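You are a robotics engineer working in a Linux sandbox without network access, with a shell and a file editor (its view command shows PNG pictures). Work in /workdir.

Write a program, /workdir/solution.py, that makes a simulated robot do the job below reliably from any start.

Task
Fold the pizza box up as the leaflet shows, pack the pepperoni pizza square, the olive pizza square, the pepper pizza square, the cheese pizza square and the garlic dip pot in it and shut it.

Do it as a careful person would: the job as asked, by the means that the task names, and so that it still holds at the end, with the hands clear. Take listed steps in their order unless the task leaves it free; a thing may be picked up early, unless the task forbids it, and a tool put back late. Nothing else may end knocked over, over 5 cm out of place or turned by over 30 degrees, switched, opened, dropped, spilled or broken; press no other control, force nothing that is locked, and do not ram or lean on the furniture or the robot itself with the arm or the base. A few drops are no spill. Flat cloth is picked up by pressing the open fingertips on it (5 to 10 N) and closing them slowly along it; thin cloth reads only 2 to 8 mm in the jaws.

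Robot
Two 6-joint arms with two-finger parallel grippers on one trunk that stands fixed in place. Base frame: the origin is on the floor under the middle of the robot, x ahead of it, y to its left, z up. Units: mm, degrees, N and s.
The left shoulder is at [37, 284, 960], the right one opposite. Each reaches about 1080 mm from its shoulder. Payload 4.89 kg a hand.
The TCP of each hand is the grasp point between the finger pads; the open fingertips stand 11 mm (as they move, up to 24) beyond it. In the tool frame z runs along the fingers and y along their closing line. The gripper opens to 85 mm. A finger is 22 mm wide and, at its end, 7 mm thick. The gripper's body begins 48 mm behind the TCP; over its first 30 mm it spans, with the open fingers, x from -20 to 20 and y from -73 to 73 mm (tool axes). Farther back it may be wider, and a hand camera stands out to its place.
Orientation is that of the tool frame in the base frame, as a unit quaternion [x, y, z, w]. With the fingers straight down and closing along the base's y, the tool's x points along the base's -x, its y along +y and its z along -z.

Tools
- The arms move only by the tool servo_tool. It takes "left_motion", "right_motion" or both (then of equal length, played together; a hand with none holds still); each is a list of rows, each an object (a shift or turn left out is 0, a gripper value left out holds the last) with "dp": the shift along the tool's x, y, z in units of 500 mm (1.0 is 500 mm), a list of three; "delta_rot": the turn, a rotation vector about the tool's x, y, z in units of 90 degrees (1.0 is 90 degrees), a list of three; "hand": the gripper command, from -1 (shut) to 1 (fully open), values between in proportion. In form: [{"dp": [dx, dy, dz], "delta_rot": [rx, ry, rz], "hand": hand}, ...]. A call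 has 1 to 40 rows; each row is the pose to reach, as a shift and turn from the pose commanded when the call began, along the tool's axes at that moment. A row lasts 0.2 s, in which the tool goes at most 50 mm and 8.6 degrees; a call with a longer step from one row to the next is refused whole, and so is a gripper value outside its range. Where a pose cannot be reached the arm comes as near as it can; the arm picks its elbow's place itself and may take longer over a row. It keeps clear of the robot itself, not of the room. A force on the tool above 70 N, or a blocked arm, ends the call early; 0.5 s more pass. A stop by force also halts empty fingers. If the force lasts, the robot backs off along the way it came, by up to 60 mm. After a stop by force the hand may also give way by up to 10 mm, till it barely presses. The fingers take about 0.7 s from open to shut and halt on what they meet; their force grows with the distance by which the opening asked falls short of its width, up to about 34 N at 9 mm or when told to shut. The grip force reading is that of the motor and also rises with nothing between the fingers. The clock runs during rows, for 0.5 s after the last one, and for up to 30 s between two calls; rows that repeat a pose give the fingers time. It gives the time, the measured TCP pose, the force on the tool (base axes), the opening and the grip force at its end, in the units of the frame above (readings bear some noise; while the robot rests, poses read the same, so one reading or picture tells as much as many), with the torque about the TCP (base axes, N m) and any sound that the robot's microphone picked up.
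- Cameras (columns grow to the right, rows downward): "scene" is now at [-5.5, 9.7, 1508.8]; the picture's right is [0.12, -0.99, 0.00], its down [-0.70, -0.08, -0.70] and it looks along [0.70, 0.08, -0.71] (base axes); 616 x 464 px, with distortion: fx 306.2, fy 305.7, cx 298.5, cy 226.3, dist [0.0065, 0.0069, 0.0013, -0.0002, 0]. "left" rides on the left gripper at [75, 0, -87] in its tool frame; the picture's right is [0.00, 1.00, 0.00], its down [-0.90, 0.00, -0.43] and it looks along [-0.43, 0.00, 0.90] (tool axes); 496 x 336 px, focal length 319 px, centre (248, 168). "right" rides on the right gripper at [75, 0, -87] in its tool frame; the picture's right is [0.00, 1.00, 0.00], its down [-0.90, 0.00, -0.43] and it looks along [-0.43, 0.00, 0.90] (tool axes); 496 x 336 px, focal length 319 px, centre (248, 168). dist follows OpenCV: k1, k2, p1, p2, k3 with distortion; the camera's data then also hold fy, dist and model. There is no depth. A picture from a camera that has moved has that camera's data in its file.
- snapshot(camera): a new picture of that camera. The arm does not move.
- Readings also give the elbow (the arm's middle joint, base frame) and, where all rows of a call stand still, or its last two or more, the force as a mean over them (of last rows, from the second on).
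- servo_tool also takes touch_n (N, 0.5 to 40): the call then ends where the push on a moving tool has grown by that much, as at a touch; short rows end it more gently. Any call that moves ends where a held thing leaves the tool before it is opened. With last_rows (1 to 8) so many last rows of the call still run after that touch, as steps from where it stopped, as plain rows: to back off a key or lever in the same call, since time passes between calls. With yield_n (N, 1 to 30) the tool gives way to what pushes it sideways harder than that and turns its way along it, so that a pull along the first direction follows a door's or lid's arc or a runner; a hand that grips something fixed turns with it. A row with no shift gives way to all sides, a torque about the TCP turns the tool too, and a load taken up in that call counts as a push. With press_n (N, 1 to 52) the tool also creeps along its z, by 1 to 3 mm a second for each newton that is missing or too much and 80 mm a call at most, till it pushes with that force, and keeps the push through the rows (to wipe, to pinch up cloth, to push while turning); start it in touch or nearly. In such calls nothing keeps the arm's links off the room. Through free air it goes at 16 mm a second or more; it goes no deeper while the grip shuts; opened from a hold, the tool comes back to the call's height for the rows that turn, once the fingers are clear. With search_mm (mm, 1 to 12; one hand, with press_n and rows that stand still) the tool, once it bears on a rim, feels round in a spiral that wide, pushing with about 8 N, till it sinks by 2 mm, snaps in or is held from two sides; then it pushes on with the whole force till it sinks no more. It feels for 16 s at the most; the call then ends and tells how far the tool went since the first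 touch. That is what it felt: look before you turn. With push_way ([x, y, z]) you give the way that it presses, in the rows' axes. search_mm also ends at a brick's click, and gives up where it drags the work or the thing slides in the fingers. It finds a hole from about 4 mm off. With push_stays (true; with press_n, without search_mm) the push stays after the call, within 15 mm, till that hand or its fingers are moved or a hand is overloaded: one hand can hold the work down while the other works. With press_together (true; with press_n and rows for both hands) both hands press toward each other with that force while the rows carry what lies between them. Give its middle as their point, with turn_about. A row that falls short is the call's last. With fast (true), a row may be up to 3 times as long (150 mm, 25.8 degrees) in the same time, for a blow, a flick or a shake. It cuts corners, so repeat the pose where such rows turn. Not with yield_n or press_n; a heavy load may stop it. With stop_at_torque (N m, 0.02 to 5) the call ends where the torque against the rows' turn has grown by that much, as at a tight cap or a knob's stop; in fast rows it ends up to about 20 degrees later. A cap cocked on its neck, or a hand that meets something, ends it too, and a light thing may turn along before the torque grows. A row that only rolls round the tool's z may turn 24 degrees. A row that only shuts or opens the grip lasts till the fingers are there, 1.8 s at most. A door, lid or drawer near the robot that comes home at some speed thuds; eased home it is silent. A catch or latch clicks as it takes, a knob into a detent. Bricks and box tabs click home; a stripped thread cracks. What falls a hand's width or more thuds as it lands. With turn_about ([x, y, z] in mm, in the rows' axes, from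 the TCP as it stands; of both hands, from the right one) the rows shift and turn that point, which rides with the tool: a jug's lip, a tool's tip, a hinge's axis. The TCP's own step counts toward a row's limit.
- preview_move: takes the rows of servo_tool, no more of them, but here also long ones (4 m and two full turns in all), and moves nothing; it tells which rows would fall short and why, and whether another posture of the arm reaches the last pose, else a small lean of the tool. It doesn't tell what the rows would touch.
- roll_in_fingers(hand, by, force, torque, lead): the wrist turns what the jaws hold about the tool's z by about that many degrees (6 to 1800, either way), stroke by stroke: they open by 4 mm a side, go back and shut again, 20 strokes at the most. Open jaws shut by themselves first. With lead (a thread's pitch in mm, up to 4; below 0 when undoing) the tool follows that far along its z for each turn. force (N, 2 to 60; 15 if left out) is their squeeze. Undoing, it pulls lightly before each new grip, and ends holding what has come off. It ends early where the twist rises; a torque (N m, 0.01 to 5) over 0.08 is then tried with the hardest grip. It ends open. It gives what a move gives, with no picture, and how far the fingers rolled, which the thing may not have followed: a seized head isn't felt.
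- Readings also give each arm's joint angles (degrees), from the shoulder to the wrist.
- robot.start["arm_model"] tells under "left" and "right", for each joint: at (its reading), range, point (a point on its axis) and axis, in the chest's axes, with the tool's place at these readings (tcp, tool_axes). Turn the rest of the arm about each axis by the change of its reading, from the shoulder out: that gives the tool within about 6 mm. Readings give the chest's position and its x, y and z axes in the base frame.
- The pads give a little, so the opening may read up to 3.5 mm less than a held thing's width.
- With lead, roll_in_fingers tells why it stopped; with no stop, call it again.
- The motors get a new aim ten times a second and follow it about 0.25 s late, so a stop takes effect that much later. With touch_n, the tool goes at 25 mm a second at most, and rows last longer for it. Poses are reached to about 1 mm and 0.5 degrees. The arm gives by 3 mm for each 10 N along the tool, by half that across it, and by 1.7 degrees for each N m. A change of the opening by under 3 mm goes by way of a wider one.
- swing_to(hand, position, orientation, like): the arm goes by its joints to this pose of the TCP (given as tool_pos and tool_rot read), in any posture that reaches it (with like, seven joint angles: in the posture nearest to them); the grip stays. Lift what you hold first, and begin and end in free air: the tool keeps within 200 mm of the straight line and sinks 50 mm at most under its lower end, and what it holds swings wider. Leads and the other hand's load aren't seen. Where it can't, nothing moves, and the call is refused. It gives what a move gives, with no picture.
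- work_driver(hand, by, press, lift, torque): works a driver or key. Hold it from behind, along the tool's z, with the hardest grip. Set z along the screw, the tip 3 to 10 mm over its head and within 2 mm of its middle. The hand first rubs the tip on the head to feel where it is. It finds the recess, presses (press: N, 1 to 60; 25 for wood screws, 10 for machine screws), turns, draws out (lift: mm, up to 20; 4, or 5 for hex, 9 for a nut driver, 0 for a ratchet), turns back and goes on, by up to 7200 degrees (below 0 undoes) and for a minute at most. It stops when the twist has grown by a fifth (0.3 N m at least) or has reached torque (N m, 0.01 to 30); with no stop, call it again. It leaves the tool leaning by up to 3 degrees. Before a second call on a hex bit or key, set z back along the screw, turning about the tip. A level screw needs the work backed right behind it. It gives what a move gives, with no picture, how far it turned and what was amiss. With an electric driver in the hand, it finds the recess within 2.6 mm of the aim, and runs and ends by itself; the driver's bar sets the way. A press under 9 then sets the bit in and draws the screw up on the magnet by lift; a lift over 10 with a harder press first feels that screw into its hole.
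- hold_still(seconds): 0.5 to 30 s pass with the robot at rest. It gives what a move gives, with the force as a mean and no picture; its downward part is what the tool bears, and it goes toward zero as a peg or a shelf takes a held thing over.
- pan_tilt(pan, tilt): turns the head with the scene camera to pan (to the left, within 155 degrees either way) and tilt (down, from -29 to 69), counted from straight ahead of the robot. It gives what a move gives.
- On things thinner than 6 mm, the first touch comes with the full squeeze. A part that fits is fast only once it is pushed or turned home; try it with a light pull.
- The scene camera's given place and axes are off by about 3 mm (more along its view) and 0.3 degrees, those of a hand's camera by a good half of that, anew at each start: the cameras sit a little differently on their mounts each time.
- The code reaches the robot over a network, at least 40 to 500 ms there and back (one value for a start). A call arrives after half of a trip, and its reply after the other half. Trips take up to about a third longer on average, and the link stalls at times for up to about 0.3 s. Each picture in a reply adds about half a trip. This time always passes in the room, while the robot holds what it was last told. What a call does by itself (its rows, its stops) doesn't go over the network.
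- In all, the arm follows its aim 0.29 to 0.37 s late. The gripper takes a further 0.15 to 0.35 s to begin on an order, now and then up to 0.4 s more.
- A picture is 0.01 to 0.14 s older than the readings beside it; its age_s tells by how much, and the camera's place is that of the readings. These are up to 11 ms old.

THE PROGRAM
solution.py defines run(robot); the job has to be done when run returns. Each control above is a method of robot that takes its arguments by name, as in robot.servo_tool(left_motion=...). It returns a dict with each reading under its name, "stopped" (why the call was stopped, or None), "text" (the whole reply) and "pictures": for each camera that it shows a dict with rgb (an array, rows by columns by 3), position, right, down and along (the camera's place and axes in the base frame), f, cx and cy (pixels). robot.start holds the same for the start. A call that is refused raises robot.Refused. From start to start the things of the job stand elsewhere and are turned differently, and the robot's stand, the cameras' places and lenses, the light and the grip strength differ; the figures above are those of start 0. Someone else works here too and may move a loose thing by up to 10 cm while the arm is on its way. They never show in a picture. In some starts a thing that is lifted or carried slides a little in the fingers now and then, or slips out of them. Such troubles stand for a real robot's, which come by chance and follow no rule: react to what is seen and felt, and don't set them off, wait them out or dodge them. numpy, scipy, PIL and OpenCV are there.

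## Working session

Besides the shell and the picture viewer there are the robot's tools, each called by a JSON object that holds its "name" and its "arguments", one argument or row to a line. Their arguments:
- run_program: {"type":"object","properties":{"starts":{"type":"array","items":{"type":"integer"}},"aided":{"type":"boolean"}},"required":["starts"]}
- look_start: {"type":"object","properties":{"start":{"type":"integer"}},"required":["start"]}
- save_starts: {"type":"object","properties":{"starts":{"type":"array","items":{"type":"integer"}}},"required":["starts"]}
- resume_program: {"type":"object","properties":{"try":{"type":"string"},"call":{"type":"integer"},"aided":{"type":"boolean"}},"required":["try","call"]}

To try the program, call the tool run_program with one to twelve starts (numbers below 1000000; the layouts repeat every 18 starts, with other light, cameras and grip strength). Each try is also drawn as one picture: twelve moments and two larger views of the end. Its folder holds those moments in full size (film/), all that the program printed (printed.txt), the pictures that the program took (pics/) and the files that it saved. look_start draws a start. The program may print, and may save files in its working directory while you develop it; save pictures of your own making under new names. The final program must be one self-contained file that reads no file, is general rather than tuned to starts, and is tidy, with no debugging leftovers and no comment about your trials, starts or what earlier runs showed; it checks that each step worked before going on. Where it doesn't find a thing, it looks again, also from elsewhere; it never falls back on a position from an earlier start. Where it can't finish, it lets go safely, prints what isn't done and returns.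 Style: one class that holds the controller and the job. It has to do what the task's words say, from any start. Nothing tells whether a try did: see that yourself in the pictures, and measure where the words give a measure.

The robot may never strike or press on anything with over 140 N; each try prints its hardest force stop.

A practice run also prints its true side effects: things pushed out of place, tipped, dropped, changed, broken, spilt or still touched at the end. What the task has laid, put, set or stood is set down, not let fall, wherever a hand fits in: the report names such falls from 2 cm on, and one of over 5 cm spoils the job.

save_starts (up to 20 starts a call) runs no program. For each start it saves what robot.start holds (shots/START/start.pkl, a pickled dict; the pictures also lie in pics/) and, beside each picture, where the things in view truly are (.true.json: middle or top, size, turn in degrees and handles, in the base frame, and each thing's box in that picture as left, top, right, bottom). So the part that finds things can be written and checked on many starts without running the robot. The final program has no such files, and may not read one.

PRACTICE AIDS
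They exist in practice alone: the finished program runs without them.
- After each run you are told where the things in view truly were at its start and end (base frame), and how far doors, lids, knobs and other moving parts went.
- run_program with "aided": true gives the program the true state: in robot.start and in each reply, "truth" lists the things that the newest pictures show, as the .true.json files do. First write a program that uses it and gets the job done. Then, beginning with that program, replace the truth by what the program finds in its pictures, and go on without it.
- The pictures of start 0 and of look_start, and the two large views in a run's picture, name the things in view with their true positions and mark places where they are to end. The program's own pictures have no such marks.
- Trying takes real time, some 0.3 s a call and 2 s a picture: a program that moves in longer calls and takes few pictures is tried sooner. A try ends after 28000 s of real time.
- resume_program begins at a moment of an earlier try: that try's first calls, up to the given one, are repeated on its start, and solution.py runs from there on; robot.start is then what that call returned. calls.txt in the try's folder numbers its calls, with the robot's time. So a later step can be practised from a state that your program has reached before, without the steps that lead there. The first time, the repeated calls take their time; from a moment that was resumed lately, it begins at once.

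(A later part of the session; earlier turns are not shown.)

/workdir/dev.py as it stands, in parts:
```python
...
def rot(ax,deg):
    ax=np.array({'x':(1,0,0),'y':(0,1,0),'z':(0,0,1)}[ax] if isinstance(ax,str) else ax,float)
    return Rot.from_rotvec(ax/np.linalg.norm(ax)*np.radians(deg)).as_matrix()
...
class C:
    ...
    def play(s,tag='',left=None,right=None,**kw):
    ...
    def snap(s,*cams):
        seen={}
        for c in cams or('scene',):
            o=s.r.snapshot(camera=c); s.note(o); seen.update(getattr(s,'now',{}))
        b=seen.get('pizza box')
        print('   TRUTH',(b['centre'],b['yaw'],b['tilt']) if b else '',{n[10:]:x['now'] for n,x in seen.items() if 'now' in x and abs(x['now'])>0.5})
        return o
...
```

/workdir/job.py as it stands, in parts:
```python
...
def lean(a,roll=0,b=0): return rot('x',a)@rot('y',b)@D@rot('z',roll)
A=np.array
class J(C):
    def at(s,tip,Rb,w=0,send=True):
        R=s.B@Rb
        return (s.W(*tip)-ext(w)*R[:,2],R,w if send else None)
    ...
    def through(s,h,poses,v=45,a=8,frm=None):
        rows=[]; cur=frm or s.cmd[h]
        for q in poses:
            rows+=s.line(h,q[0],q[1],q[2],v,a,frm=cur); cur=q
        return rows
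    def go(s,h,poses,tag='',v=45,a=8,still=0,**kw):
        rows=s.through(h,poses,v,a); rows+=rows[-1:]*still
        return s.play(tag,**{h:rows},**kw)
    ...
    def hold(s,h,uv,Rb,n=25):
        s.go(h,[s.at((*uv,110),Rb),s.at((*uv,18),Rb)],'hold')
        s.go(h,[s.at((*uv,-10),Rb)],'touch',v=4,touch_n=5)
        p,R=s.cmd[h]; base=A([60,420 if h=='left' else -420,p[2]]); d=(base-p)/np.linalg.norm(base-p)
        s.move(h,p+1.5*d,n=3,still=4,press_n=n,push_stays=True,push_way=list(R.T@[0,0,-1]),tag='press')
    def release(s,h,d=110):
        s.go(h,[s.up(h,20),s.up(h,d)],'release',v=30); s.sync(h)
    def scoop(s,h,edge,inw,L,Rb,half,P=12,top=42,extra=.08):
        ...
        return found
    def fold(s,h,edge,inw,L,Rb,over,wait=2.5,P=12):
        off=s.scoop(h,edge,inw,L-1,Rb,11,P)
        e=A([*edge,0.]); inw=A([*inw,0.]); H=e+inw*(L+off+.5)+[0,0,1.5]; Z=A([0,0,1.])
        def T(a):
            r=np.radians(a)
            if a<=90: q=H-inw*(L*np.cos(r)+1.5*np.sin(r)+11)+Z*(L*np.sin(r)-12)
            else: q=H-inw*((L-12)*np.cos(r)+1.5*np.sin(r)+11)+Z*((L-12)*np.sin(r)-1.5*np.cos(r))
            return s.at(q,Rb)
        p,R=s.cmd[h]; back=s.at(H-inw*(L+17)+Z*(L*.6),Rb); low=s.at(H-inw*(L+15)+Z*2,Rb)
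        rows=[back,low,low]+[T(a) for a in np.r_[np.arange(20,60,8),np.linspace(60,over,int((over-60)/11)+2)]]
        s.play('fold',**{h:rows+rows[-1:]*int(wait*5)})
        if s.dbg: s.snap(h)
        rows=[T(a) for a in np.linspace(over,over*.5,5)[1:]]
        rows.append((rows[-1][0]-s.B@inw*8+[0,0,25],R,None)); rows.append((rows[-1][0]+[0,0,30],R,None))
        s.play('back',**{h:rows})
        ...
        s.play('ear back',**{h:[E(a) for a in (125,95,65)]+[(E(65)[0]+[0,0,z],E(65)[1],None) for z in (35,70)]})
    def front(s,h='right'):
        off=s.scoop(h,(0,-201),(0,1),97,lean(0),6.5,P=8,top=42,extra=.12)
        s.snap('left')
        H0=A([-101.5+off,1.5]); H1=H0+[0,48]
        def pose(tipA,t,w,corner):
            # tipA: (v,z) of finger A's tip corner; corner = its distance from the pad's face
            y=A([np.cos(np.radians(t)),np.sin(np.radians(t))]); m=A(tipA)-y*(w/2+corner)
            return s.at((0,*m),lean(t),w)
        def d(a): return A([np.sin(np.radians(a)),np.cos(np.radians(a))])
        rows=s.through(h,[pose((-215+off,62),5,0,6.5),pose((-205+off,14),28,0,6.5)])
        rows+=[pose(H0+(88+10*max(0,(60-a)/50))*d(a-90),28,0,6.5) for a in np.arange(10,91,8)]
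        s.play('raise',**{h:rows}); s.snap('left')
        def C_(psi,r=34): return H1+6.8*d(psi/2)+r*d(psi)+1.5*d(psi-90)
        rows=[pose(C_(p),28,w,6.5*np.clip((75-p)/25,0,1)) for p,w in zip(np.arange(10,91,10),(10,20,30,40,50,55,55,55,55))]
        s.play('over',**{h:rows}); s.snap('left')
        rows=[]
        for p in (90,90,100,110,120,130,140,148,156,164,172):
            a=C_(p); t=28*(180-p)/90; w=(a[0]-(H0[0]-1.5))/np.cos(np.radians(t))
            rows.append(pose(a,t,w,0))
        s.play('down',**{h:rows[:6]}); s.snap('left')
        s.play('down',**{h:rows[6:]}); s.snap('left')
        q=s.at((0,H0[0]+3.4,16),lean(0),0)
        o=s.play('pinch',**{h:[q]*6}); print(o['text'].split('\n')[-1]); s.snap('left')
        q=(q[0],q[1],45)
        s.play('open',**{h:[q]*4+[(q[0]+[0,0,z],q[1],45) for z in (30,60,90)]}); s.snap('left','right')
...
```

```bash
cd /workdir; cut -c1-170 runs/013*/printed.txt | head -30
```

```text
4 hold r at[  0.3 -29.2  36.8] e[ 0.3 -1.2 -1.3] F[-0.4  0.3  0.4] w0 oF[-0.4 -0.3 -0.1] 
6 touch r at[  0.6 -28.6  29.1] e[ 0.6 -0.5 19. ] F[-1.1 -0.5  0.6] w0 oF[ 0.7 -0.3 -0.2] TOUCH
9 press r at[  0.5 -29.   28.3] e[ 0.9  0.3 -0.6] F[-3.6 -2.2 25.6] w0 oF[ 0.6 -0.1  0.2] 
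11 to edge l at[-162.6   15.    30.4] e[-0.1  0.  -0.6] F[-0.2 -0.2  0.1] w0 oF[-4.2 -1.8 24.3] 
13 table l at[-163.    14.2   24. ] e[-0.5 -0.8  8. ] F[ 0.3 -0.9  0. ] w0 oF[-4.4 -1.7 25.3] TOUCH
16 edge l at[-153.6   14.6   23.8] e[6.4 0.3 0.5] F[-10.4   1.6   5.4] w0 oF[-0.1 -1.7 22.9] 
   edge off 1.6
19 scoop l at[-134.7   14.    54.9] e[ 0.7 -0.7  0.4] F[-0.8 -1.   0.6] w0 oF[ 4.1 -1.  25.2] 
26 fold l at[-81.8  15.1  52.3] e[ 0.1  0.1 -0.6] F[ 0.2  1.6 -0.1] w0 oF[ 3.9 -0.2 24.6] 
29 back l at[-133.7   15.9  111.7] e[ 0.2  0.9 -0.8] F[-0.8 -0.4  1.2] w0 oF[ 3.4 -0.2 24.8] 
32 to edge l at[162.8  13.7  32.1] e[ 0.3 -1.3  1.1] F[ 0.5 -0.1  0.4] w0 oF[ 2.4 -0.7 24.8] 
34 table l at[164.3  14.1  23.9] e[ 1.8 -0.9  7.9] F[-0.  -0.3  1.8] w0 oF[ 3.  -1.2 26.2] TOUCH
37 edge l at[156.7  15.9  24.2] e[-4.6  1.7  1.5] F[8.6 1.5 0.6] w0 oF[-2.2 -0.4 25.4] 
   edge off -1.4
40 scoop l at[141.2  16.4  58.9] e[2.7 0.5 4. ] F[11.7  1.8  3.5] w0 oF[-5.7 -0.7 26.4] 
46 fold l at[86.  13.6 55.8] e[ 1.1 -1.4  2.9] F[5.4 1.8 2. ] w0 oF[-4.9 -1.7 24.8] 
49 back l at[135.2  14.  111.3] e[-1.7 -1.  -1.2] F[-1.1  0.1 -0.6] w0 oF[-3.6 -1.  25. ] 
   TRUTH ([740.0, 178.0, 741.0], 5.0, 0) {'right side': 70.8}
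55 ear l at[63.5 65.9 36.2] e[-2.1 -2.   0.2] F[-0.6  0.4  0.1] w0 oF[-6.  -1.4 25.9] 
57 ear back l at[ 64.6 126.2 104.6] e[-1.4 -1.6 -1.4] F[-0.  -0.3 -0.4] w0 oF[-3.9 -1.1 24.8] 
63 ear l at[-66.7  66.5  35.4] e[-1.1 -1.5 -0.6] F[ 0.1  1.3 -0.9] w0 oF[-4.2 -1.5 24.5] 
65 ear back l at[-69.7 128.1 103.6] e[-3.6  0.2 -2.4] F[-0.9  0.4 -0.6] w0 oF[-4.5 -1.3 24.6] 
66  l at[ -3.  150.2 186.1] e[-3.   0.2  2.1] F[ 0.1 -0.   0. ] w0 oF[-3.7 -0.8 25.2] 
   TRUTH ([740.0, 178.0, 741.0], 5.0, 0) {'right side': 57.6, 'right back ear': 80.0}
70 release r at[  0.1 -29.2 123.6] e[-1.  -2.5 -8. ] F[-0.4 -0.2 -0.3] w0 oF[-0.4  0.1 -0.1] 
73  r at[   0.3 -160.8  134.7] e[ 0.3 -0.8  0.7] F[-0.5 -0.7 -0.6] w0 oF[-0.6 -0.4  0.2] 
77 hold l at[-0.7 50.9 39.1] e[-0.7 -2.4 -1.5] F[ 0.3  0.5 -0.8] w0 oF[ 0.4 -0.  -0.4] 
79 touch l at[ 0.  52.2 29.1] e[ 0.  -1.  16.5] F[-0.4  0.2  0.4] w0 oF[-0.9 -0.5 -0.3] TOUCH
82 press l at[-0.2 52.2 28.6] e[ 1.1 -0.5 -0.4] F[-3.5  0.  24.2] w0 oF[-0.1  0.  -0.2] 
84 ear r at[  99.3 -146.7  111. ] e[ 33.7 -78.8  75. ] F[-0.4  0.2 -0.4] w0 oF[-4.4 -1.7 24.3]  right hand out of reach, approached as far as the arm can: row 4 (row 4: j
```

```bash
cd /workdir
python3 - <<'EOF'
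s=open('job.py').read()
i=s.index("    def fold("); j=s.index("    def front(")
s=s[:i]+'''    def fold(s,h,edge,inw,L,Rb,over,wait=3,P=12):
        off=s.scoop(h,edge,inw,L-1,Rb,6.5,P)
        e=A([*edge,0.]); inw=A([*inw,0.]); H=e+inw*(L+off+.5)+[0,0,1.5]; Z=A([0,0,1.])
        def T(a):
            r=np.radians(a)
            if a<=90: x,z=-(L*np.cos(r)+1.5*np.sin(r)+12),max(1,L*np.sin(r)-17)
            else:
                n=A([-np.sin(r),-np.cos(r)]); cs=A([(6.5,0),(12,6)]); k=np.argmin(cs@n)
                x,z=(L-11)*A([-np.cos(r),np.sin(r)])+1.5*n-cs[1]
                x,z=A([x,z])+n*((cs[1]-cs[k])@n)
            return s.at(H+inw*x+Z*z,Rb)
        p,R=s.cmd[h]; back=s.at(H-inw*(L+18)+Z*(L*.6),Rb); low=s.at(H-inw*(L+16)+Z*1,Rb)
        rows=[back,low,low]+[T(a) for a in np.r_[np.arange(20,60,8),np.linspace(60,over,int((over-60)/11)+2)]]
        s.play('fold',**{h:rows+rows[-1:]*int(wait*5)})
        if s.dbg: s.snap(h)
        rows=[T(a) for a in np.linspace(over,over*.5,5)[1:]]
        rows.append((rows[-1][0]-s.B@inw*8+[0,0,25],R,None)); rows.append((rows[-1][0]+[0,0,30],R,None))
        s.play('back',**{h:rows})
    def ear(s,h,su,sv,Rb,over=148):
        def E(a,r=40):
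            z=np.interp(a,[0,60,150],[18,20,6])
            a=np.radians(a); d=A([-su*np.sin(a),sv*np.cos(a)]); n=A([su*np.cos(a),sv*np.sin(a)])
            q=A([su*98.5,sv*98])+r*d+(1.5+11*abs(n[0])+9*abs(n[1]))*n
            return s.at((*q,z),Rb)
        q=A([su*135,sv*138,0])
        rows=s.through(h,[s.at(q+[0,0,80],Rb),s.at(q+[0,0,18],Rb)])+[E(a) for a in np.linspace(0,over,11)]+[E(over)]*5
        s.play('ear',**{h:rows})
        s.play('ear back',**{h:[E(a) for a in (125,95,65)]+[(E(65)[0]+[0,0,z],E(65)[1],None) for z in (35,70)]})
'''+s[j:]
open('job.py','w').write(s)
EOF
cat > solution.py <<'EOF'
import sys; sys.path.insert(0,'/workdir')
from job import *
def run(robot):
    c=J(robot); c.c=A([741.3,178,740.]); c.B=rot('z',5); c.dbg=True
    c.cmd['right']=(c.cmd['right'][0]-[0,0,8],c.cmd['right'][1])
    c.fold('left',(-144.5,15),(1,0),48,lean(0,90),134)
    c.fold('left',(144.5,15),(-1,0),48,lean(0,90),134)
    c.snap('left')
    c.ear('left',1,1,lean(0)); c.ear('left',-1,1,lean(0))
    c.go('left',[c.at((0,150,160),lean(0))]); c.snap('left','scene')
    c.release('right',80); c.go('right',[c.at((0,-160,110),lean(12,0,-12))])
    c.hold('left',(0,45),lean(-20,90))
    c.ear('right',1,-1,lean(12,0,-12)); c.ear('right',-1,-1,lean(0))
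    c.snap('left','right','scene')
EOF
```

```text
(no output)
```

{"name": "resume_program", "arguments": {
  "try": "013_start7",
  "call": 3,
  "aided": true
}}

```text
start 7: the program ran to its end; ended at 108 s after 34 calls; force stops 0; side effects: pizza box is still touched; picture: runs/014_start7/film.png
truly, at the start (base frame, mm): pizza box middle [740.0, 178.0, 741.0], turned 5.0 degrees; pepperoni pizza square middle [740.0, -124.0, 754.0], turned -89.0 degrees; pizza box inside top [739.0, 180.0, 743.0], turned 5.0 degrees; olive pizza square middle [738.0, -212.0, 754.0], turned -94.0 degrees; pepper pizza square middle [840.0, -127.0, 754.0], turned -96.0 degrees; cheese pizza square middle [837.0, -215.0, 754.0], turned -90.0 degrees; garlic dip pot middle [936.0, -174.0, 754.0], turned -92.0 degrees; pizza box left side middle [619.0, 168.0, 741.0], turned to 0.0 degrees (shut 90.0, open 0.0); pizza box left back ear middle [609.0, 293.0, 741.0], turned to 0.0 degrees (shut 90.0, open 0.0); pizza box left front ear middle [630.0, 41.0, 741.0], turned to -0.0 degrees (shut 90.0, open 0.0); pizza box back wall middle [729.0, 303.0, 741.0], turned to -0.0 degrees (shut 90.0, open 0.0); pizza box front wall middle [750.0, 53.0, 741.0], turned to -0.0 degrees (shut 90.0, open 0.0); pizza box wall top middle [752.0, 25.0, 741.0], turned to 0.0 degrees (shut 90.0, open 0.0); pizza box left lid wing middle [608.0, 417.0, 741.0], turned to 0.0 degrees (shut 90.0, open 0.0); pizza box inner wall middle [755.0, -1.0, 741.0], turned to 0.0 degrees (shut 90.0, open 0.0); pizza box lid middle [719.0, 423.0, 741.0], turned to 0.0 degrees (shut 90.0, open 0.0)
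truly, at the end (base frame, mm): pizza box middle [737.0, 180.0, 741.0], turned 4.0 degrees; pepperoni pizza square middle [740.0, -124.0, 754.0], turned -89.0 degrees; pizza box inside top [737.0, 181.0, 743.0], turned 4.0 degrees; olive pizza square middle [738.0, -212.0, 754.0], turned -94.0 degrees; pepper pizza square middle [840.0, -127.0, 754.0], turned -96.0 degrees; cheese pizza square middle [837.0, -215.0, 754.0], turned -90.0 degrees; garlic dip pot middle [936.0, -174.0, 754.0], turned -92.0 degrees; pizza box back wall middle [729.0, 305.0, 741.0], turned to 0.2 degrees (shut 90.0, open 0.0); pizza box left front ear middle [668.0, 68.0, 772.0], turned to 72.5 degrees (shut 90.0, open 0.0); pizza box left back ear middle [654.0, 278.0, 771.0], turned to 78.6 degrees (shut 90.0, open 0.0); pizza box left side middle [635.0, 173.0, 765.0], turned to 75.0 degrees (shut 90.0, open 0.0); pizza box right side middle [848.0, 187.0, 761.0], turned to 52.3 degrees (shut 90.0, open 0.0); pizza box front wall middle [745.0, 54.0, 742.0], turned to 0.2 degrees (shut 90.0, open 0.0); pizza box wall top middle [747.0, 27.0, 742.0], turned to -0.0 degrees (shut 90.0, open 0.0); pizza box inner wall middle [749.0, 0.0, 742.0], turned to -0.0 degrees (shut 90.0, open 0.0); pizza box lid middle [722.0, 425.0, 742.0], turned to -0.1 degrees (shut 90.0, open 0.0)
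truly, parts that move: pizza box left side turns from 90 (shut) to 0 (open) degrees: 0 at the start, 0 to 131.8 on the way, 75 at the end; pizza box left back ear turns from 90 (shut) to 0 (open) degrees: 0 at the start, 0 to 145.5 on the way, 78.6 at the end; pizza box left front ear turns from 90 (shut) to 0 (open) degrees: -0 at the start, -0 to 135.2 on the way, 72.5 at the end; pizza box back wall turns from 90 (shut) to 0 (open) degrees: -0 at the start, -0 to 0.2 on the way, 0.2 at the end; pizza box front wall turns from 90 (shut) to 0 (open) degrees: -0 at the start, -0 to 0.2 on the way, 0.2 at the end; pizza box wall top turns from 90 (shut) to 0 (open) degrees: 0 at the start, 0 to 0 on the way, -0 at the end; pizza box left lid wing turns from 90 (shut) to 0 (open) degrees: 0 at the start, 0 to 0 on the way, 0 at the end; pizza box inner wall turns from 90 (shut) to 0 (open) degrees: 0 at the start, 0 to 0 on the way, -0 at the end
 -1.1 -0.8] F[-2.3 -0.6  2.3] w0 oF[ 4.6 -0.1 24.8] 
   TRUTH ([743.0, 178.0, 741.0], 5.0, 0) {'left side': 131.8}
31 back l at[-134.8   15.4  108.1] e[-0.   0.4  0.4] F[ 0.4 -0.   0. ] w0 oF[ 4.2 -1.  24.8] 
34 to edge l at[158.4  13.5  32.2] e[ 0.4 -1.5  1.2] F[ 0.4 -0.3  0.6] w0 oF[ 4.  -0.4 24.1] 
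36 table l at[158.9  13.6  23.9] e[ 0.9 -1.4  7.9] F[-0.8 -0.6  1.4] w0 oF[ 4.9 -0.5 25.4] TOUCH
39 edge l at[149.6  15.2  24.4] e[-6.4  1.5  1.6] F[ 9.4  1.7 -0.4] w0 oF[-1.8 -0.9 26.1] 
   edge off 1.1
43 scoop l at[130.5  15.   55.5] e[-0.9 -0.2  0.4] F[ 0.2 -0.5  0. ] w0 oF[-3.3 -1.4 24.4] 
50 fold l at[81.  14.6 61.1] e[-1.5 -0.4 13.8] F[-10.    3.7  24.9] w0 oF[-0.9 -1.1 22.9] 
   TRUTH ([740.0, 178.0, 741.0], 5.0, 0) {'right side': 120.6, 'left side': 75.3}
54 back l at[133.3  14.2 104.9] e[-1.7 -0.8 -2.8] F[-0.1 -0.8 -0.3] w0 oF[-5.4 -1.6 24.6] 
   TRUTH ([740.0, 178.0, 741.0], 5.0, 0) {'right side': 63.2, 'left side': 75.3}
61 ear l at[62.5 71.6 29.9] e[-1.6 -0.7 -0.4] F[ 0.1 -0.2 -0.1] w0 oF[-3.8 -1.  25.3] 
63 ear back l at[ 67.1 126.2 111.6] e[-1.2 -1.6 -1.6] F[0.4 0.4 0. ] w0 oF[-3.7 -1.1 25.5] 
69 ear l at[-65.2  71.9  29. ] e[-1.1 -0.5 -1.3] F[1.1 0.  0.8] w0 oF[-4.  -1.4 25. ] 
71 ear back l at[-71.5 127.5 109.7] e[-3.2 -0.4 -3.5] F[-0.2 -0.1 -0.3] w0 oF[-4.5 -1.1 24.9] 
73  l at[ -2.7 150.1 184.9] e[-2.7  0.1  0.9] F[-0.8 -0.  -0.1] w0 oF[-3.8 -1.5 25.4] 
   TRUTH ([740.0, 178.0, 741.0], 5.0, 0) {'left side': 73.9, 'right side': 55.4, 'left back ear': 78.7}
76 release r at[ -2.2 -27.8  93.6] e[-1.2  0.8 -6.8] F[-0.3  0.   0.2] w0 oF[0.8 0.4 0.3] 
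80  r at[  -4.  -165.9  134.2] e[ 1.  -1.   1.2] F[-0.  -0.5  0.4] w0 oF[-0.3  0.4 -0.5] 
85 hold l at[-0.1 51.3 38.4] e[-0.1 -1.9 -2.2] F[ 0.3  1.2 -0.3] w0 oF[-0.4 -0.1  0.1] 
87 touch l at[ 0.5 52.  29.1] e[ 0.5 -1.3 16.5] F[0.8 0.2 0. ] w0 oF[-0.2 -0.4  0.2] TOUCH
89 press l at[ 0.1 52.  28.6] e[ 1.1 -0.5 -0.5] F[-3.2 -1.9 23.9] w0 oF[-0.2  0.5  0.3] 
95 ear r at[ 60.6 -78.   28.8] e[ 1.5 -0.8 -0.5] F[-1.   0.7  0.9] w0 oF[-5.1  2.4 25.6] 
98 ear back r at[  64.1 -135.6  113.6] e[ 0.8 -2.9  1.4] F[-0.3 -0.2 -0.2] w0 oF[-5.3  2.  24. ] 
103 ear r at[-62.8 -74.   30.4] e[ 1.3 -1.7  0.1] F[ 0.  -0.7  0.5] w0 oF[-4.5  1.4 26.2] 
105 ear back r at[ -70.8 -131.7  115.5] e[-2.5 -3.9  2.3] F[-0.4 -0.4 -0.2] w0 oF[-2.5  2.4 26. ] 
   TRUTH ([737.0, 180.0, 741.0], 4.0, 0) {'left front ear': 72.5, 'left back ear': 78.6, 'right back ear': 78.1, 'left side': 75.0, 'right side': 52.3, 'right front ear': -1.4}
```

```bash
cd /workdir; cut -c1-130 runs/014*/printed.txt | head -22
```

```text
12 to edge l at[-158.6   14.8   32.1] e[-0.6 -0.2  1.1] F[0.  0.3 0.2] w0 oF[-4.7 -1.2 23.4] 
14 table l at[-158.2   14.3   24. ] e[-0.2 -0.7  8. ] F[0.8 0.  0.4] w0 oF[-4.  -1.2 24. ] TOUCH
17 edge l at[-149.3   14.9   23.9] e[6.  0.5 0.7] F[-10.2   1.2   4.4] w0 oF[-0.4 -0.6 24. ] 
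   edge off 1.4
21 scoop l at[-134.3   15.1   55.2] e[-3.2  0.2  0.6] F[-14.2   1.    5. ] w0 oF[ 6.   0.5 24.4] 
28 fold l at[-82.6  13.9  46.5] e[-0.5 -1.1 -0.8] F[-2.3 -0.6  2.3] w0 oF[ 4.6 -0.1 24.8] 
   TRUTH ([743.0, 178.0, 741.0], 5.0, 0) {'left side': 131.8}
31 back l at[-134.8   15.4  108.1] e[-0.   0.4  0.4] F[ 0.4 -0.   0. ] w0 oF[ 4.2 -1.  24.8] 
34 to edge l at[158.4  13.5  32.2] e[ 0.4 -1.5  1.2] F[ 0.4 -0.3  0.6] w0 oF[ 4.  -0.4 24.1] 
36 table l at[158.9  13.6  23.9] e[ 0.9 -1.4  7.9] F[-0.8 -0.6  1.4] w0 oF[ 4.9 -0.5 25.4] TOUCH
39 edge l at[149.6  15.2  24.4] e[-6.4  1.5  1.6] F[ 9.4  1.7 -0.4] w0 oF[-1.8 -0.9 26.1] 
   edge off 1.1
43 scoop l at[130.5  15.   55.5] e[-0.9 -0.2  0.4] F[ 0.2 -0.5  0. ] w0 oF[-3.3 -1.4 24.4] 
50 fold l at[81.  14.6 61.1] e[-1.5 -0.4 13.8] F[-10.    3.7  24.9] w0 oF[-0.9 -1.1 22.9] 
   TRUTH ([740.0, 178.0, 741.0], 5.0, 0) {'right side': 120.6, 'left side': 75.3}
54 back l at[133.3  14.2 104.9] e[-1.7 -0.8 -2.8] F[-0.1 -0.8 -0.3] w0 oF[-5.4 -1.6 24.6] 
   TRUTH ([740.0, 178.0, 741.0], 5.0, 0) {'right side': 63.2, 'left side': 75.3}
61 ear l at[62.5 71.6 29.9] e[-1.6 -0.7 -0.4] F[ 0.1 -0.2 -0.1] w0 oF[-3.8 -1.  25.3] 
63 ear back l at[ 67.1 126.2 111.6] e[-1.2 -1.6 -1.6] F[0.4 0.4 0. ] w0 oF[-3.7 -1.1 25.5] 
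69 ear l at[-65.2  71.9  29. ] e[-1.1 -0.5 -1.3] F[1.1 0.  0.8] w0 oF[-4.  -1.4 25. ] 
71 ear back l at[-71.5 127.5 109.7] e[-3.2 -0.4 -3.5] F[-0.2 -0.1 -0.3] w0 oF[-4.5 -1.1 24.9] 
73  l at[ -2.7 150.1 184.9] e[-2.7  0.1  0.9] F[-0.8 -0.  -0.1] w0 oF[-3.8 -1.5 25.4] 
```

```bash
cd /workdir && ls && cat dev.py && cat job.py && cat solution.py && cat geo.py
```

```text
__pycache__
dev.py
geo.py
job.py
pics
runs
shots
solution.py
start0
v
import numpy as np, time
from scipy.spatial.transform import Rotation as Rot
np.set_printoptions(precision=1,suppress=True,linewidth=200)
D=np.diag([-1.,1,-1])
def rot(ax,deg):
    ax=np.array({'x':(1,0,0),'y':(0,1,0),'z':(0,0,1)}[ax] if isinstance(ax,str) else ax,float)
    return Rot.from_rotvec(ax/np.linalg.norm(ax)*np.radians(deg)).as_matrix()
def frame(z,y):
    z=np.array(z,float);z/=np.linalg.norm(z);y=np.array(y,float);y-=z*(y@z);y/=np.linalg.norm(y)
    return np.stack([np.cross(y,z),y,z],1)
def g(w): return float(np.clip(w/42.5-1,-1,1))
class C:
    def __init__(s,robot,verbose=True):
        s.r=robot; s.last=robot.start; s.v=verbose
        s.cmd={h:s.pose(h) for h in('left','right')}
        s.T={}; s.note(robot.start)
    def note(s,o):
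        t=o.get('truth')
        if t:
            if isinstance(t,dict): t=t['things']
            s.now={x['name']:x for x in t}; s.T.update(s.now)
    def pose(s,h): return np.array(s.last[h+'_tool_pos']),Rot.from_quat(s.last[h+'_tool_rot']).as_matrix()
    def F(s,h): return np.array(s.last[h+'_contact_force'])
    def line(s,h,p,R=None,w=None,v=40,a=7,n=None,frm=None):
        p0,R0=frm[:2] if frm else s.cmd[h]; p=np.array(p,float); R=R0 if R is None else R
        rv=Rot.from_matrix(R0.T@R).as_rotvec()
        n=n or int(max(1,np.ceil(np.linalg.norm(p-p0)/v),np.ceil(np.degrees(np.linalg.norm(rv))/a)))
        return [(p0+(p-p0)*i/n,R0@Rot.from_rotvec(rv*i/n).as_matrix(),w) for i in range(1,n+1)]
    def play(s,tag='',left=None,right=None,**kw):
        P={h:list(x) for h,x in(('left',left),('right',right)) if x}
        n=max(len(x) for x in P.values())
        for x in P.values(): x+=[x[-1]]*(n-len(x))
        for k in range(0,n,40):
            A={}
            for h,x in P.items():
                p0,R0=s.cmd[h]; rows=[]
                for p,R,w in x[k:k+40]:
                    row=dict(dp=list(R0.T@(p-p0)/500),delta_rot=list(Rot.from_matrix(R0.T@R).as_rotvec()/(np.pi/2)))
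                    if w is not None: row['hand']=g(w)
                    rows.append(row)
                A[h+'_motion']=rows
            s.last=s.r.servo_tool(**A,**kw)
            for h,x in P.items():
                tgt=x[k:k+40][-1]
                s.cmd[h]=tgt[:2]
                if s.last['stopped'] or 'press_n' in kw:
                    p,R=s.pose(h); f=R.T@s.F(h)
                    s.cmd[h]=(p-R@(f*[.15,.15,.3]),tgt[1] if np.linalg.norm(Rot.from_matrix(R.T@tgt[1]).as_rotvec())<.03 else R)
                if s.v:
                    o='left' if h=='right' else 'right'; B=getattr(s,'B',np.eye(3)); cc=getattr(s,'c',np.zeros(3))
                    st=s.last['stopped'] or ''
                    print(f"{s.last['time']:.0f} {tag} {h[0]} at{B.T@(s.pose(h)[0]-cc)} e{B.T@(s.pose(h)[0]-tgt[0])} F{B.T@s.F(h)} w{s.last[h+'_width']:.0f}"+(f" oF{B.T@s.F(o)}" if len(P)==1 else ''),'TOUCH' if 'as was asked' in st else st,*[l for l in s.last['text'].split('\n') if any(k in l.lower() for k in('sound','hear','click','short','thud'))])
            if s.last['stopped']: break
        return s.last
    def move(s,h,p,R=None,w=None,v=40,a=7,n=None,tag='',still=0,**kw):
        L=s.line(h,p,R,w,v,a,n); L+=[L[-1]]*still
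        return s.play(tag,**{h:L},**kw)
    def snap(s,*cams):
        seen={}
        for c in cams or('scene',):
            o=s.r.snapshot(camera=c); s.note(o); seen.update(getattr(s,'now',{}))
        b=seen.get('pizza box')
        print('   TRUTH',(b['centre'],b['yaw'],b['tilt']) if b else '',{n[10:]:x['now'] for n,x in seen.items() if 'now' in x and abs(x['now'])>0.5})
        return o
    def box(s):
        b=s.T['pizza box']; a=s.T['pizza box left side']; 
        s.c=np.array([*b['centre'][:2],740.]); s.B=rot('z',b['yaw'])
    def W(s,u,v,z): return s.c+s.B@np.array([u,v,z],float)
import sys; sys.path.insert(0,'/workdir')
from dev import *
def ext(w): return 24-58*(0.996-np.sqrt(1-((w/2-5.2)/58)**2))
def lean(a,roll=0,b=0): return rot('x',a)@rot('y',b)@D@rot('z',roll)
A=np.array
class J(C):
    def at(s,tip,Rb,w=0,send=True):
        R=s.B@Rb
        return (s.W(*tip)-ext(w)*R[:,2],R,w if send else None)
    def tip(s,h):
        p,R=s.pose(h); return s.B.T@(p+ext(s.last[h+'_width'])*R[:,2]-s.c)
    def through(s,h,poses,v=45,a=8,frm=None):
        rows=[]; cur=frm or s.cmd[h]
        for q in poses:
            rows+=s.line(h,q[0],q[1],q[2],v,a,frm=cur); cur=q
        return rows
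    def go(s,h,poses,tag='',v=45,a=8,still=0,**kw):
        rows=s.through(h,poses,v,a); rows+=rows[-1:]*still
        return s.play(tag,**{h:rows},**kw)
    def up(s,h,d): return (s.cmd[h][0]+[0,0,d],s.cmd[h][1],None)
    def sync(s,h): s.cmd[h]=s.pose(h)
    def truth_box(s,*cams):
        s.T.pop('pizza box',None)
        s.snap(*cams)
        b=s.T.get('pizza box')
        if b is None: print('no box truth'); return
        ax=[x['axis'] for n,x in s.T.items() if n in('pizza box back wall',)]
        s.c=A([*b['centre'][:2],740.]); s.B=rot('z',b['yaw'])
    def hold(s,h,uv,Rb,n=25):
        s.go(h,[s.at((*uv,110),Rb),s.at((*uv,18),Rb)],'hold')
        s.go(h,[s.at((*uv,-10),Rb)],'touch',v=4,touch_n=5)
        p,R=s.cmd[h]; base=A([60,420 if h=='left' else -420,p[2]]); d=(base-p)/np.linalg.norm(base-p)
        s.move(h,p+1.5*d,n=3,still=4,press_n=n,push_stays=True,push_way=list(R.T@[0,0,-1]),tag='press')
    def release(s,h,d=110):
        s.go(h,[s.up(h,20),s.up(h,d)],'release',v=30); s.sync(h)
    def scoop(s,h,edge,inw,L,Rb,half,P=12,top=42,extra=.08):
        e=A([*edge,0.]); inw=A([*inw,0.]); q=e-inw*(half+7)
        s.go(h,[s.at(q+[0,0,75],Rb),s.at(q+[0,0,7],Rb)],'to edge')
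        s.go(h,[s.at(q+[0,0,-8],Rb)],'table',v=3,touch_n=3)
        p,R=s.cmd[h]; I=s.B@inw
        s.move(h,p-[0,0,.7]+3*I,n=2,still=7,press_n=P,push_stays=True,push_way=list(R.T@I),tag='edge')
        found=(s.tip(h)-e)@inw+half; print('   edge off',round(found,1))
        p=s.pose(h)[0]+I*P/4.3; p[2]=s.pose(h)[0][2]-.7; s.cmd[h]=(p,R)
        aa=np.r_[np.arange(3,15,3),np.arange(15,top+.1,4.5)]
        s.play('scoop',**{h:[(p+I*(L*(1-np.cos(r))+extra*np.degrees(r))+[0,0,L*np.sin(r)],R,None) for r in np.radians(aa)]})
        return found
    def fold(s,h,edge,inw,L,Rb,over,wait=3,P=12):
        off=s.scoop(h,edge,inw,L-1,Rb,6.5,P)
        e=A([*edge,0.]); inw=A([*inw,0.]); H=e+inw*(L+off+.5)+[0,0,1.5]; Z=A([0,0,1.])
        def T(a):
            r=np.radians(a)
            if a<=90: x,z=-(L*np.cos(r)+1.5*np.sin(r)+12),max(1,L*np.sin(r)-17)
            else:
                n=A([-np.sin(r),-np.cos(r)]); cs=A([(6.5,0),(12,6)]); k=np.argmin(cs@n)
                x,z=(L-11)*A([-np.cos(r),np.sin(r)])+1.5*n-cs[1]
                x,z=A([x,z])+n*((cs[1]-cs[k])@n)
            return s.at(H+inw*x+Z*z,Rb)
        p,R=s.cmd[h]; back=s.at(H-inw*(L+18)+Z*(L*.6),Rb); low=s.at(H-inw*(L+16)+Z*1,Rb)
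        rows=[back,low,low]+[T(a) for a in np.r_[np.arange(20,60,8),np.linspace(60,over,int((over-60)/11)+2)]]
        s.play('fold',**{h:rows+rows[-1:]*int(wait*5)})
        if s.dbg: s.snap(h)
        rows=[T(a) for a in np.linspace(over,over*.5,5)[1:]]
        rows.append((rows[-1][0]-s.B@inw*8+[0,0,25],R,None)); rows.append((rows[-1][0]+[0,0,30],R,None))
        s.play('back',**{h:rows})
    def ear(s,h,su,sv,Rb,over=148):
        def E(a,r=40):
            z=np.interp(a,[0,60,150],[18,20,6])
            a=np.radians(a); d=A([-su*np.sin(a),sv*np.cos(a)]); n=A([su*np.cos(a),sv*np.sin(a)])
            q=A([su*98.5,sv*98])+r*d+(1.5+11*abs(n[0])+9*abs(n[1]))*n
            return s.at((*q,z),Rb)
        q=A([su*135,sv*138,0])
        rows=s.through(h,[s.at(q+[0,0,80],Rb),s.at(q+[0,0,18],Rb)])+[E(a) for a in np.linspace(0,over,11)]+[E(over)]*5
        s.play('ear',**{h:rows})
        s.play('ear back',**{h:[E(a) for a in (125,95,65)]+[(E(65)[0]+[0,0,z],E(65)[1],None) for z in (35,70)]})
    def front(s,h='right'):
        off=s.scoop(h,(0,-201),(0,1),97,lean(0),6.5,P=8,top=42,extra=.12)
        s.snap('left')
        H0=A([-101.5+off,1.5]); H1=H0+[0,48]
        def pose(tipA,t,w,corner):
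            # tipA: (v,z) of finger A's tip corner; corner = its distance from the pad's face
            y=A([np.cos(np.radians(t)),np.sin(np.radians(t))]); m=A(tipA)-y*(w/2+corner)
            return s.at((0,*m),lean(t),w)
        def d(a): return A([np.sin(np.radians(a)),np.cos(np.radians(a))])
        rows=s.through(h,[pose((-215+off,62),5,0,6.5),pose((-205+off,14),28,0,6.5)])
        rows+=[pose(H0+(88+10*max(0,(60-a)/50))*d(a-90),28,0,6.5) for a in np.arange(10,91,8)]
        s.play('raise',**{h:rows}); s.snap('left')
        def C_(psi,r=34): return H1+6.8*d(psi/2)+r*d(psi)+1.5*d(psi-90)
        rows=[pose(C_(p),28,w,6.5*np.clip((75-p)/25,0,1)) for p,w in zip(np.arange(10,91,10),(10,20,30,40,50,55,55,55,55))]
        s.play('over',**{h:rows}); s.snap('left')
        rows=[]
        for p in (90,90,100,110,120,130,140,148,156,164,172):
            a=C_(p); t=28*(180-p)/90; w=(a[0]-(H0[0]-1.5))/np.cos(np.radians(t))
            rows.append(pose(a,t,w,0))
        s.play('down',**{h:rows[:6]}); s.snap('left')
        s.play('down',**{h:rows[6:]}); s.snap('left')
        q=s.at((0,H0[0]+3.4,16),lean(0),0)
        o=s.play('pinch',**{h:[q]*6}); print(o['text'].split('\n')[-1]); s.snap('left')
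        q=(q[0],q[1],45)
        s.play('open',**{h:[q]*4+[(q[0]+[0,0,z],q[1],45) for z in (30,60,90)]}); s.snap('left','right')
    dbg=False
import sys; sys.path.insert(0,'/workdir')
from job import *
def run(robot):
    c=J(robot); c.c=A([741.3,178,740.]); c.B=rot('z',5); c.dbg=True
    c.cmd['right']=(c.cmd['right'][0]-[0,0,8],c.cmd['right'][1])
    c.fold('left',(-144.5,15),(1,0),48,lean(0,90),134)
    c.fold('left',(144.5,15),(-1,0),48,lean(0,90),134)
    c.snap('left')
    c.ear('left',1,1,lean(0)); c.ear('left',-1,1,lean(0))
    c.go('left',[c.at((0,150,160),lean(0))]); c.snap('left','scene')
    c.release('right',80); c.go('right',[c.at((0,-160,110),lean(12,0,-12))])
    c.hold('left',(0,45),lean(-20,90))
    c.ear('right',1,-1,lean(12,0,-12)); c.ear('right',-1,-1,lean(0))
    c.snap('left','right','scene')
import numpy as np, cv2, json, pickle
def ray(p,uv):
    uv=np.atleast_2d(np.array(uv,float))
    K=np.array([[p['f'],0,p['cx']],[0,p.get('fy',p['f']),p['cy']],[0,0,1]])
    n=cv2.undistortPoints(uv.reshape(-1,1,2),K,np.array(p.get('dist',[0]*5),float)).reshape(-1,2)
    return n[:,:1]*np.array(p['right'])+n[:,1:]*np.array(p['down'])+np.array(p['along'])
def onz(p,uv,z):
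    d=ray(p,uv); o=np.array(p['position']); return o+d*((z-o[2])/d[:,2:3])
def proj(p,X):
    X=np.atleast_2d(X)-np.array(p['position'])
    c=np.stack([X@np.array(p['right']),X@np.array(p['down']),X@np.array(p['along'])],1)
    K=np.array([[p['f'],0,p['cx']],[0,p.get('fy',p['f']),p['cy']],[0,0,1]])
    return cv2.projectPoints(c,np.zeros(3),np.zeros(3),K,np.array(p.get('dist',[0]*5),float))[0].reshape(-1,2)
def load(path):
    p=json.load(open(path[:-4]+'.json')); p['rgb']=cv2.imread(path)[:,:,::-1].copy(); return p
def ortho(p,c,yaw,u0,u1,v0,v1,s,z):
    # image columns = -v (lid at left), rows = -u (robot at bottom)
    V,U=np.meshgrid(np.arange(v1,v0,-1/s),np.arange(u1,u0,-1/s))
    a=np.radians(yaw)
    X=np.stack([c[0]+U*np.cos(a)-V*np.sin(a),c[1]+U*np.sin(a)+V*np.cos(a),np.full_like(U,z)],-1).reshape(-1,3)-np.array(p['position'])
    x=X@np.array(p['right']);y=X@np.array(p['down']);w=X@np.array(p['along'])
    x/=w;y/=w
    k=p.get('dist',[0]*5); r2=x*x+y*y; g=1+k[0]*r2+k[1]*r2*r2
    xd=x*g+2*k[2]*x*y+k[3]*(r2+2*x*x); yd=y*g+k[2]*(r2+2*y*y)+2*k[3]*x*y
    return cv2.remap(p['rgb'],(xd*p['f']+p['cx']).reshape(U.shape).astype(np.float32),(yd*p.get('fy',p['f'])+p['cy']).reshape(U.shape).astype(np.float32),cv2.INTER_CUBIC)
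```

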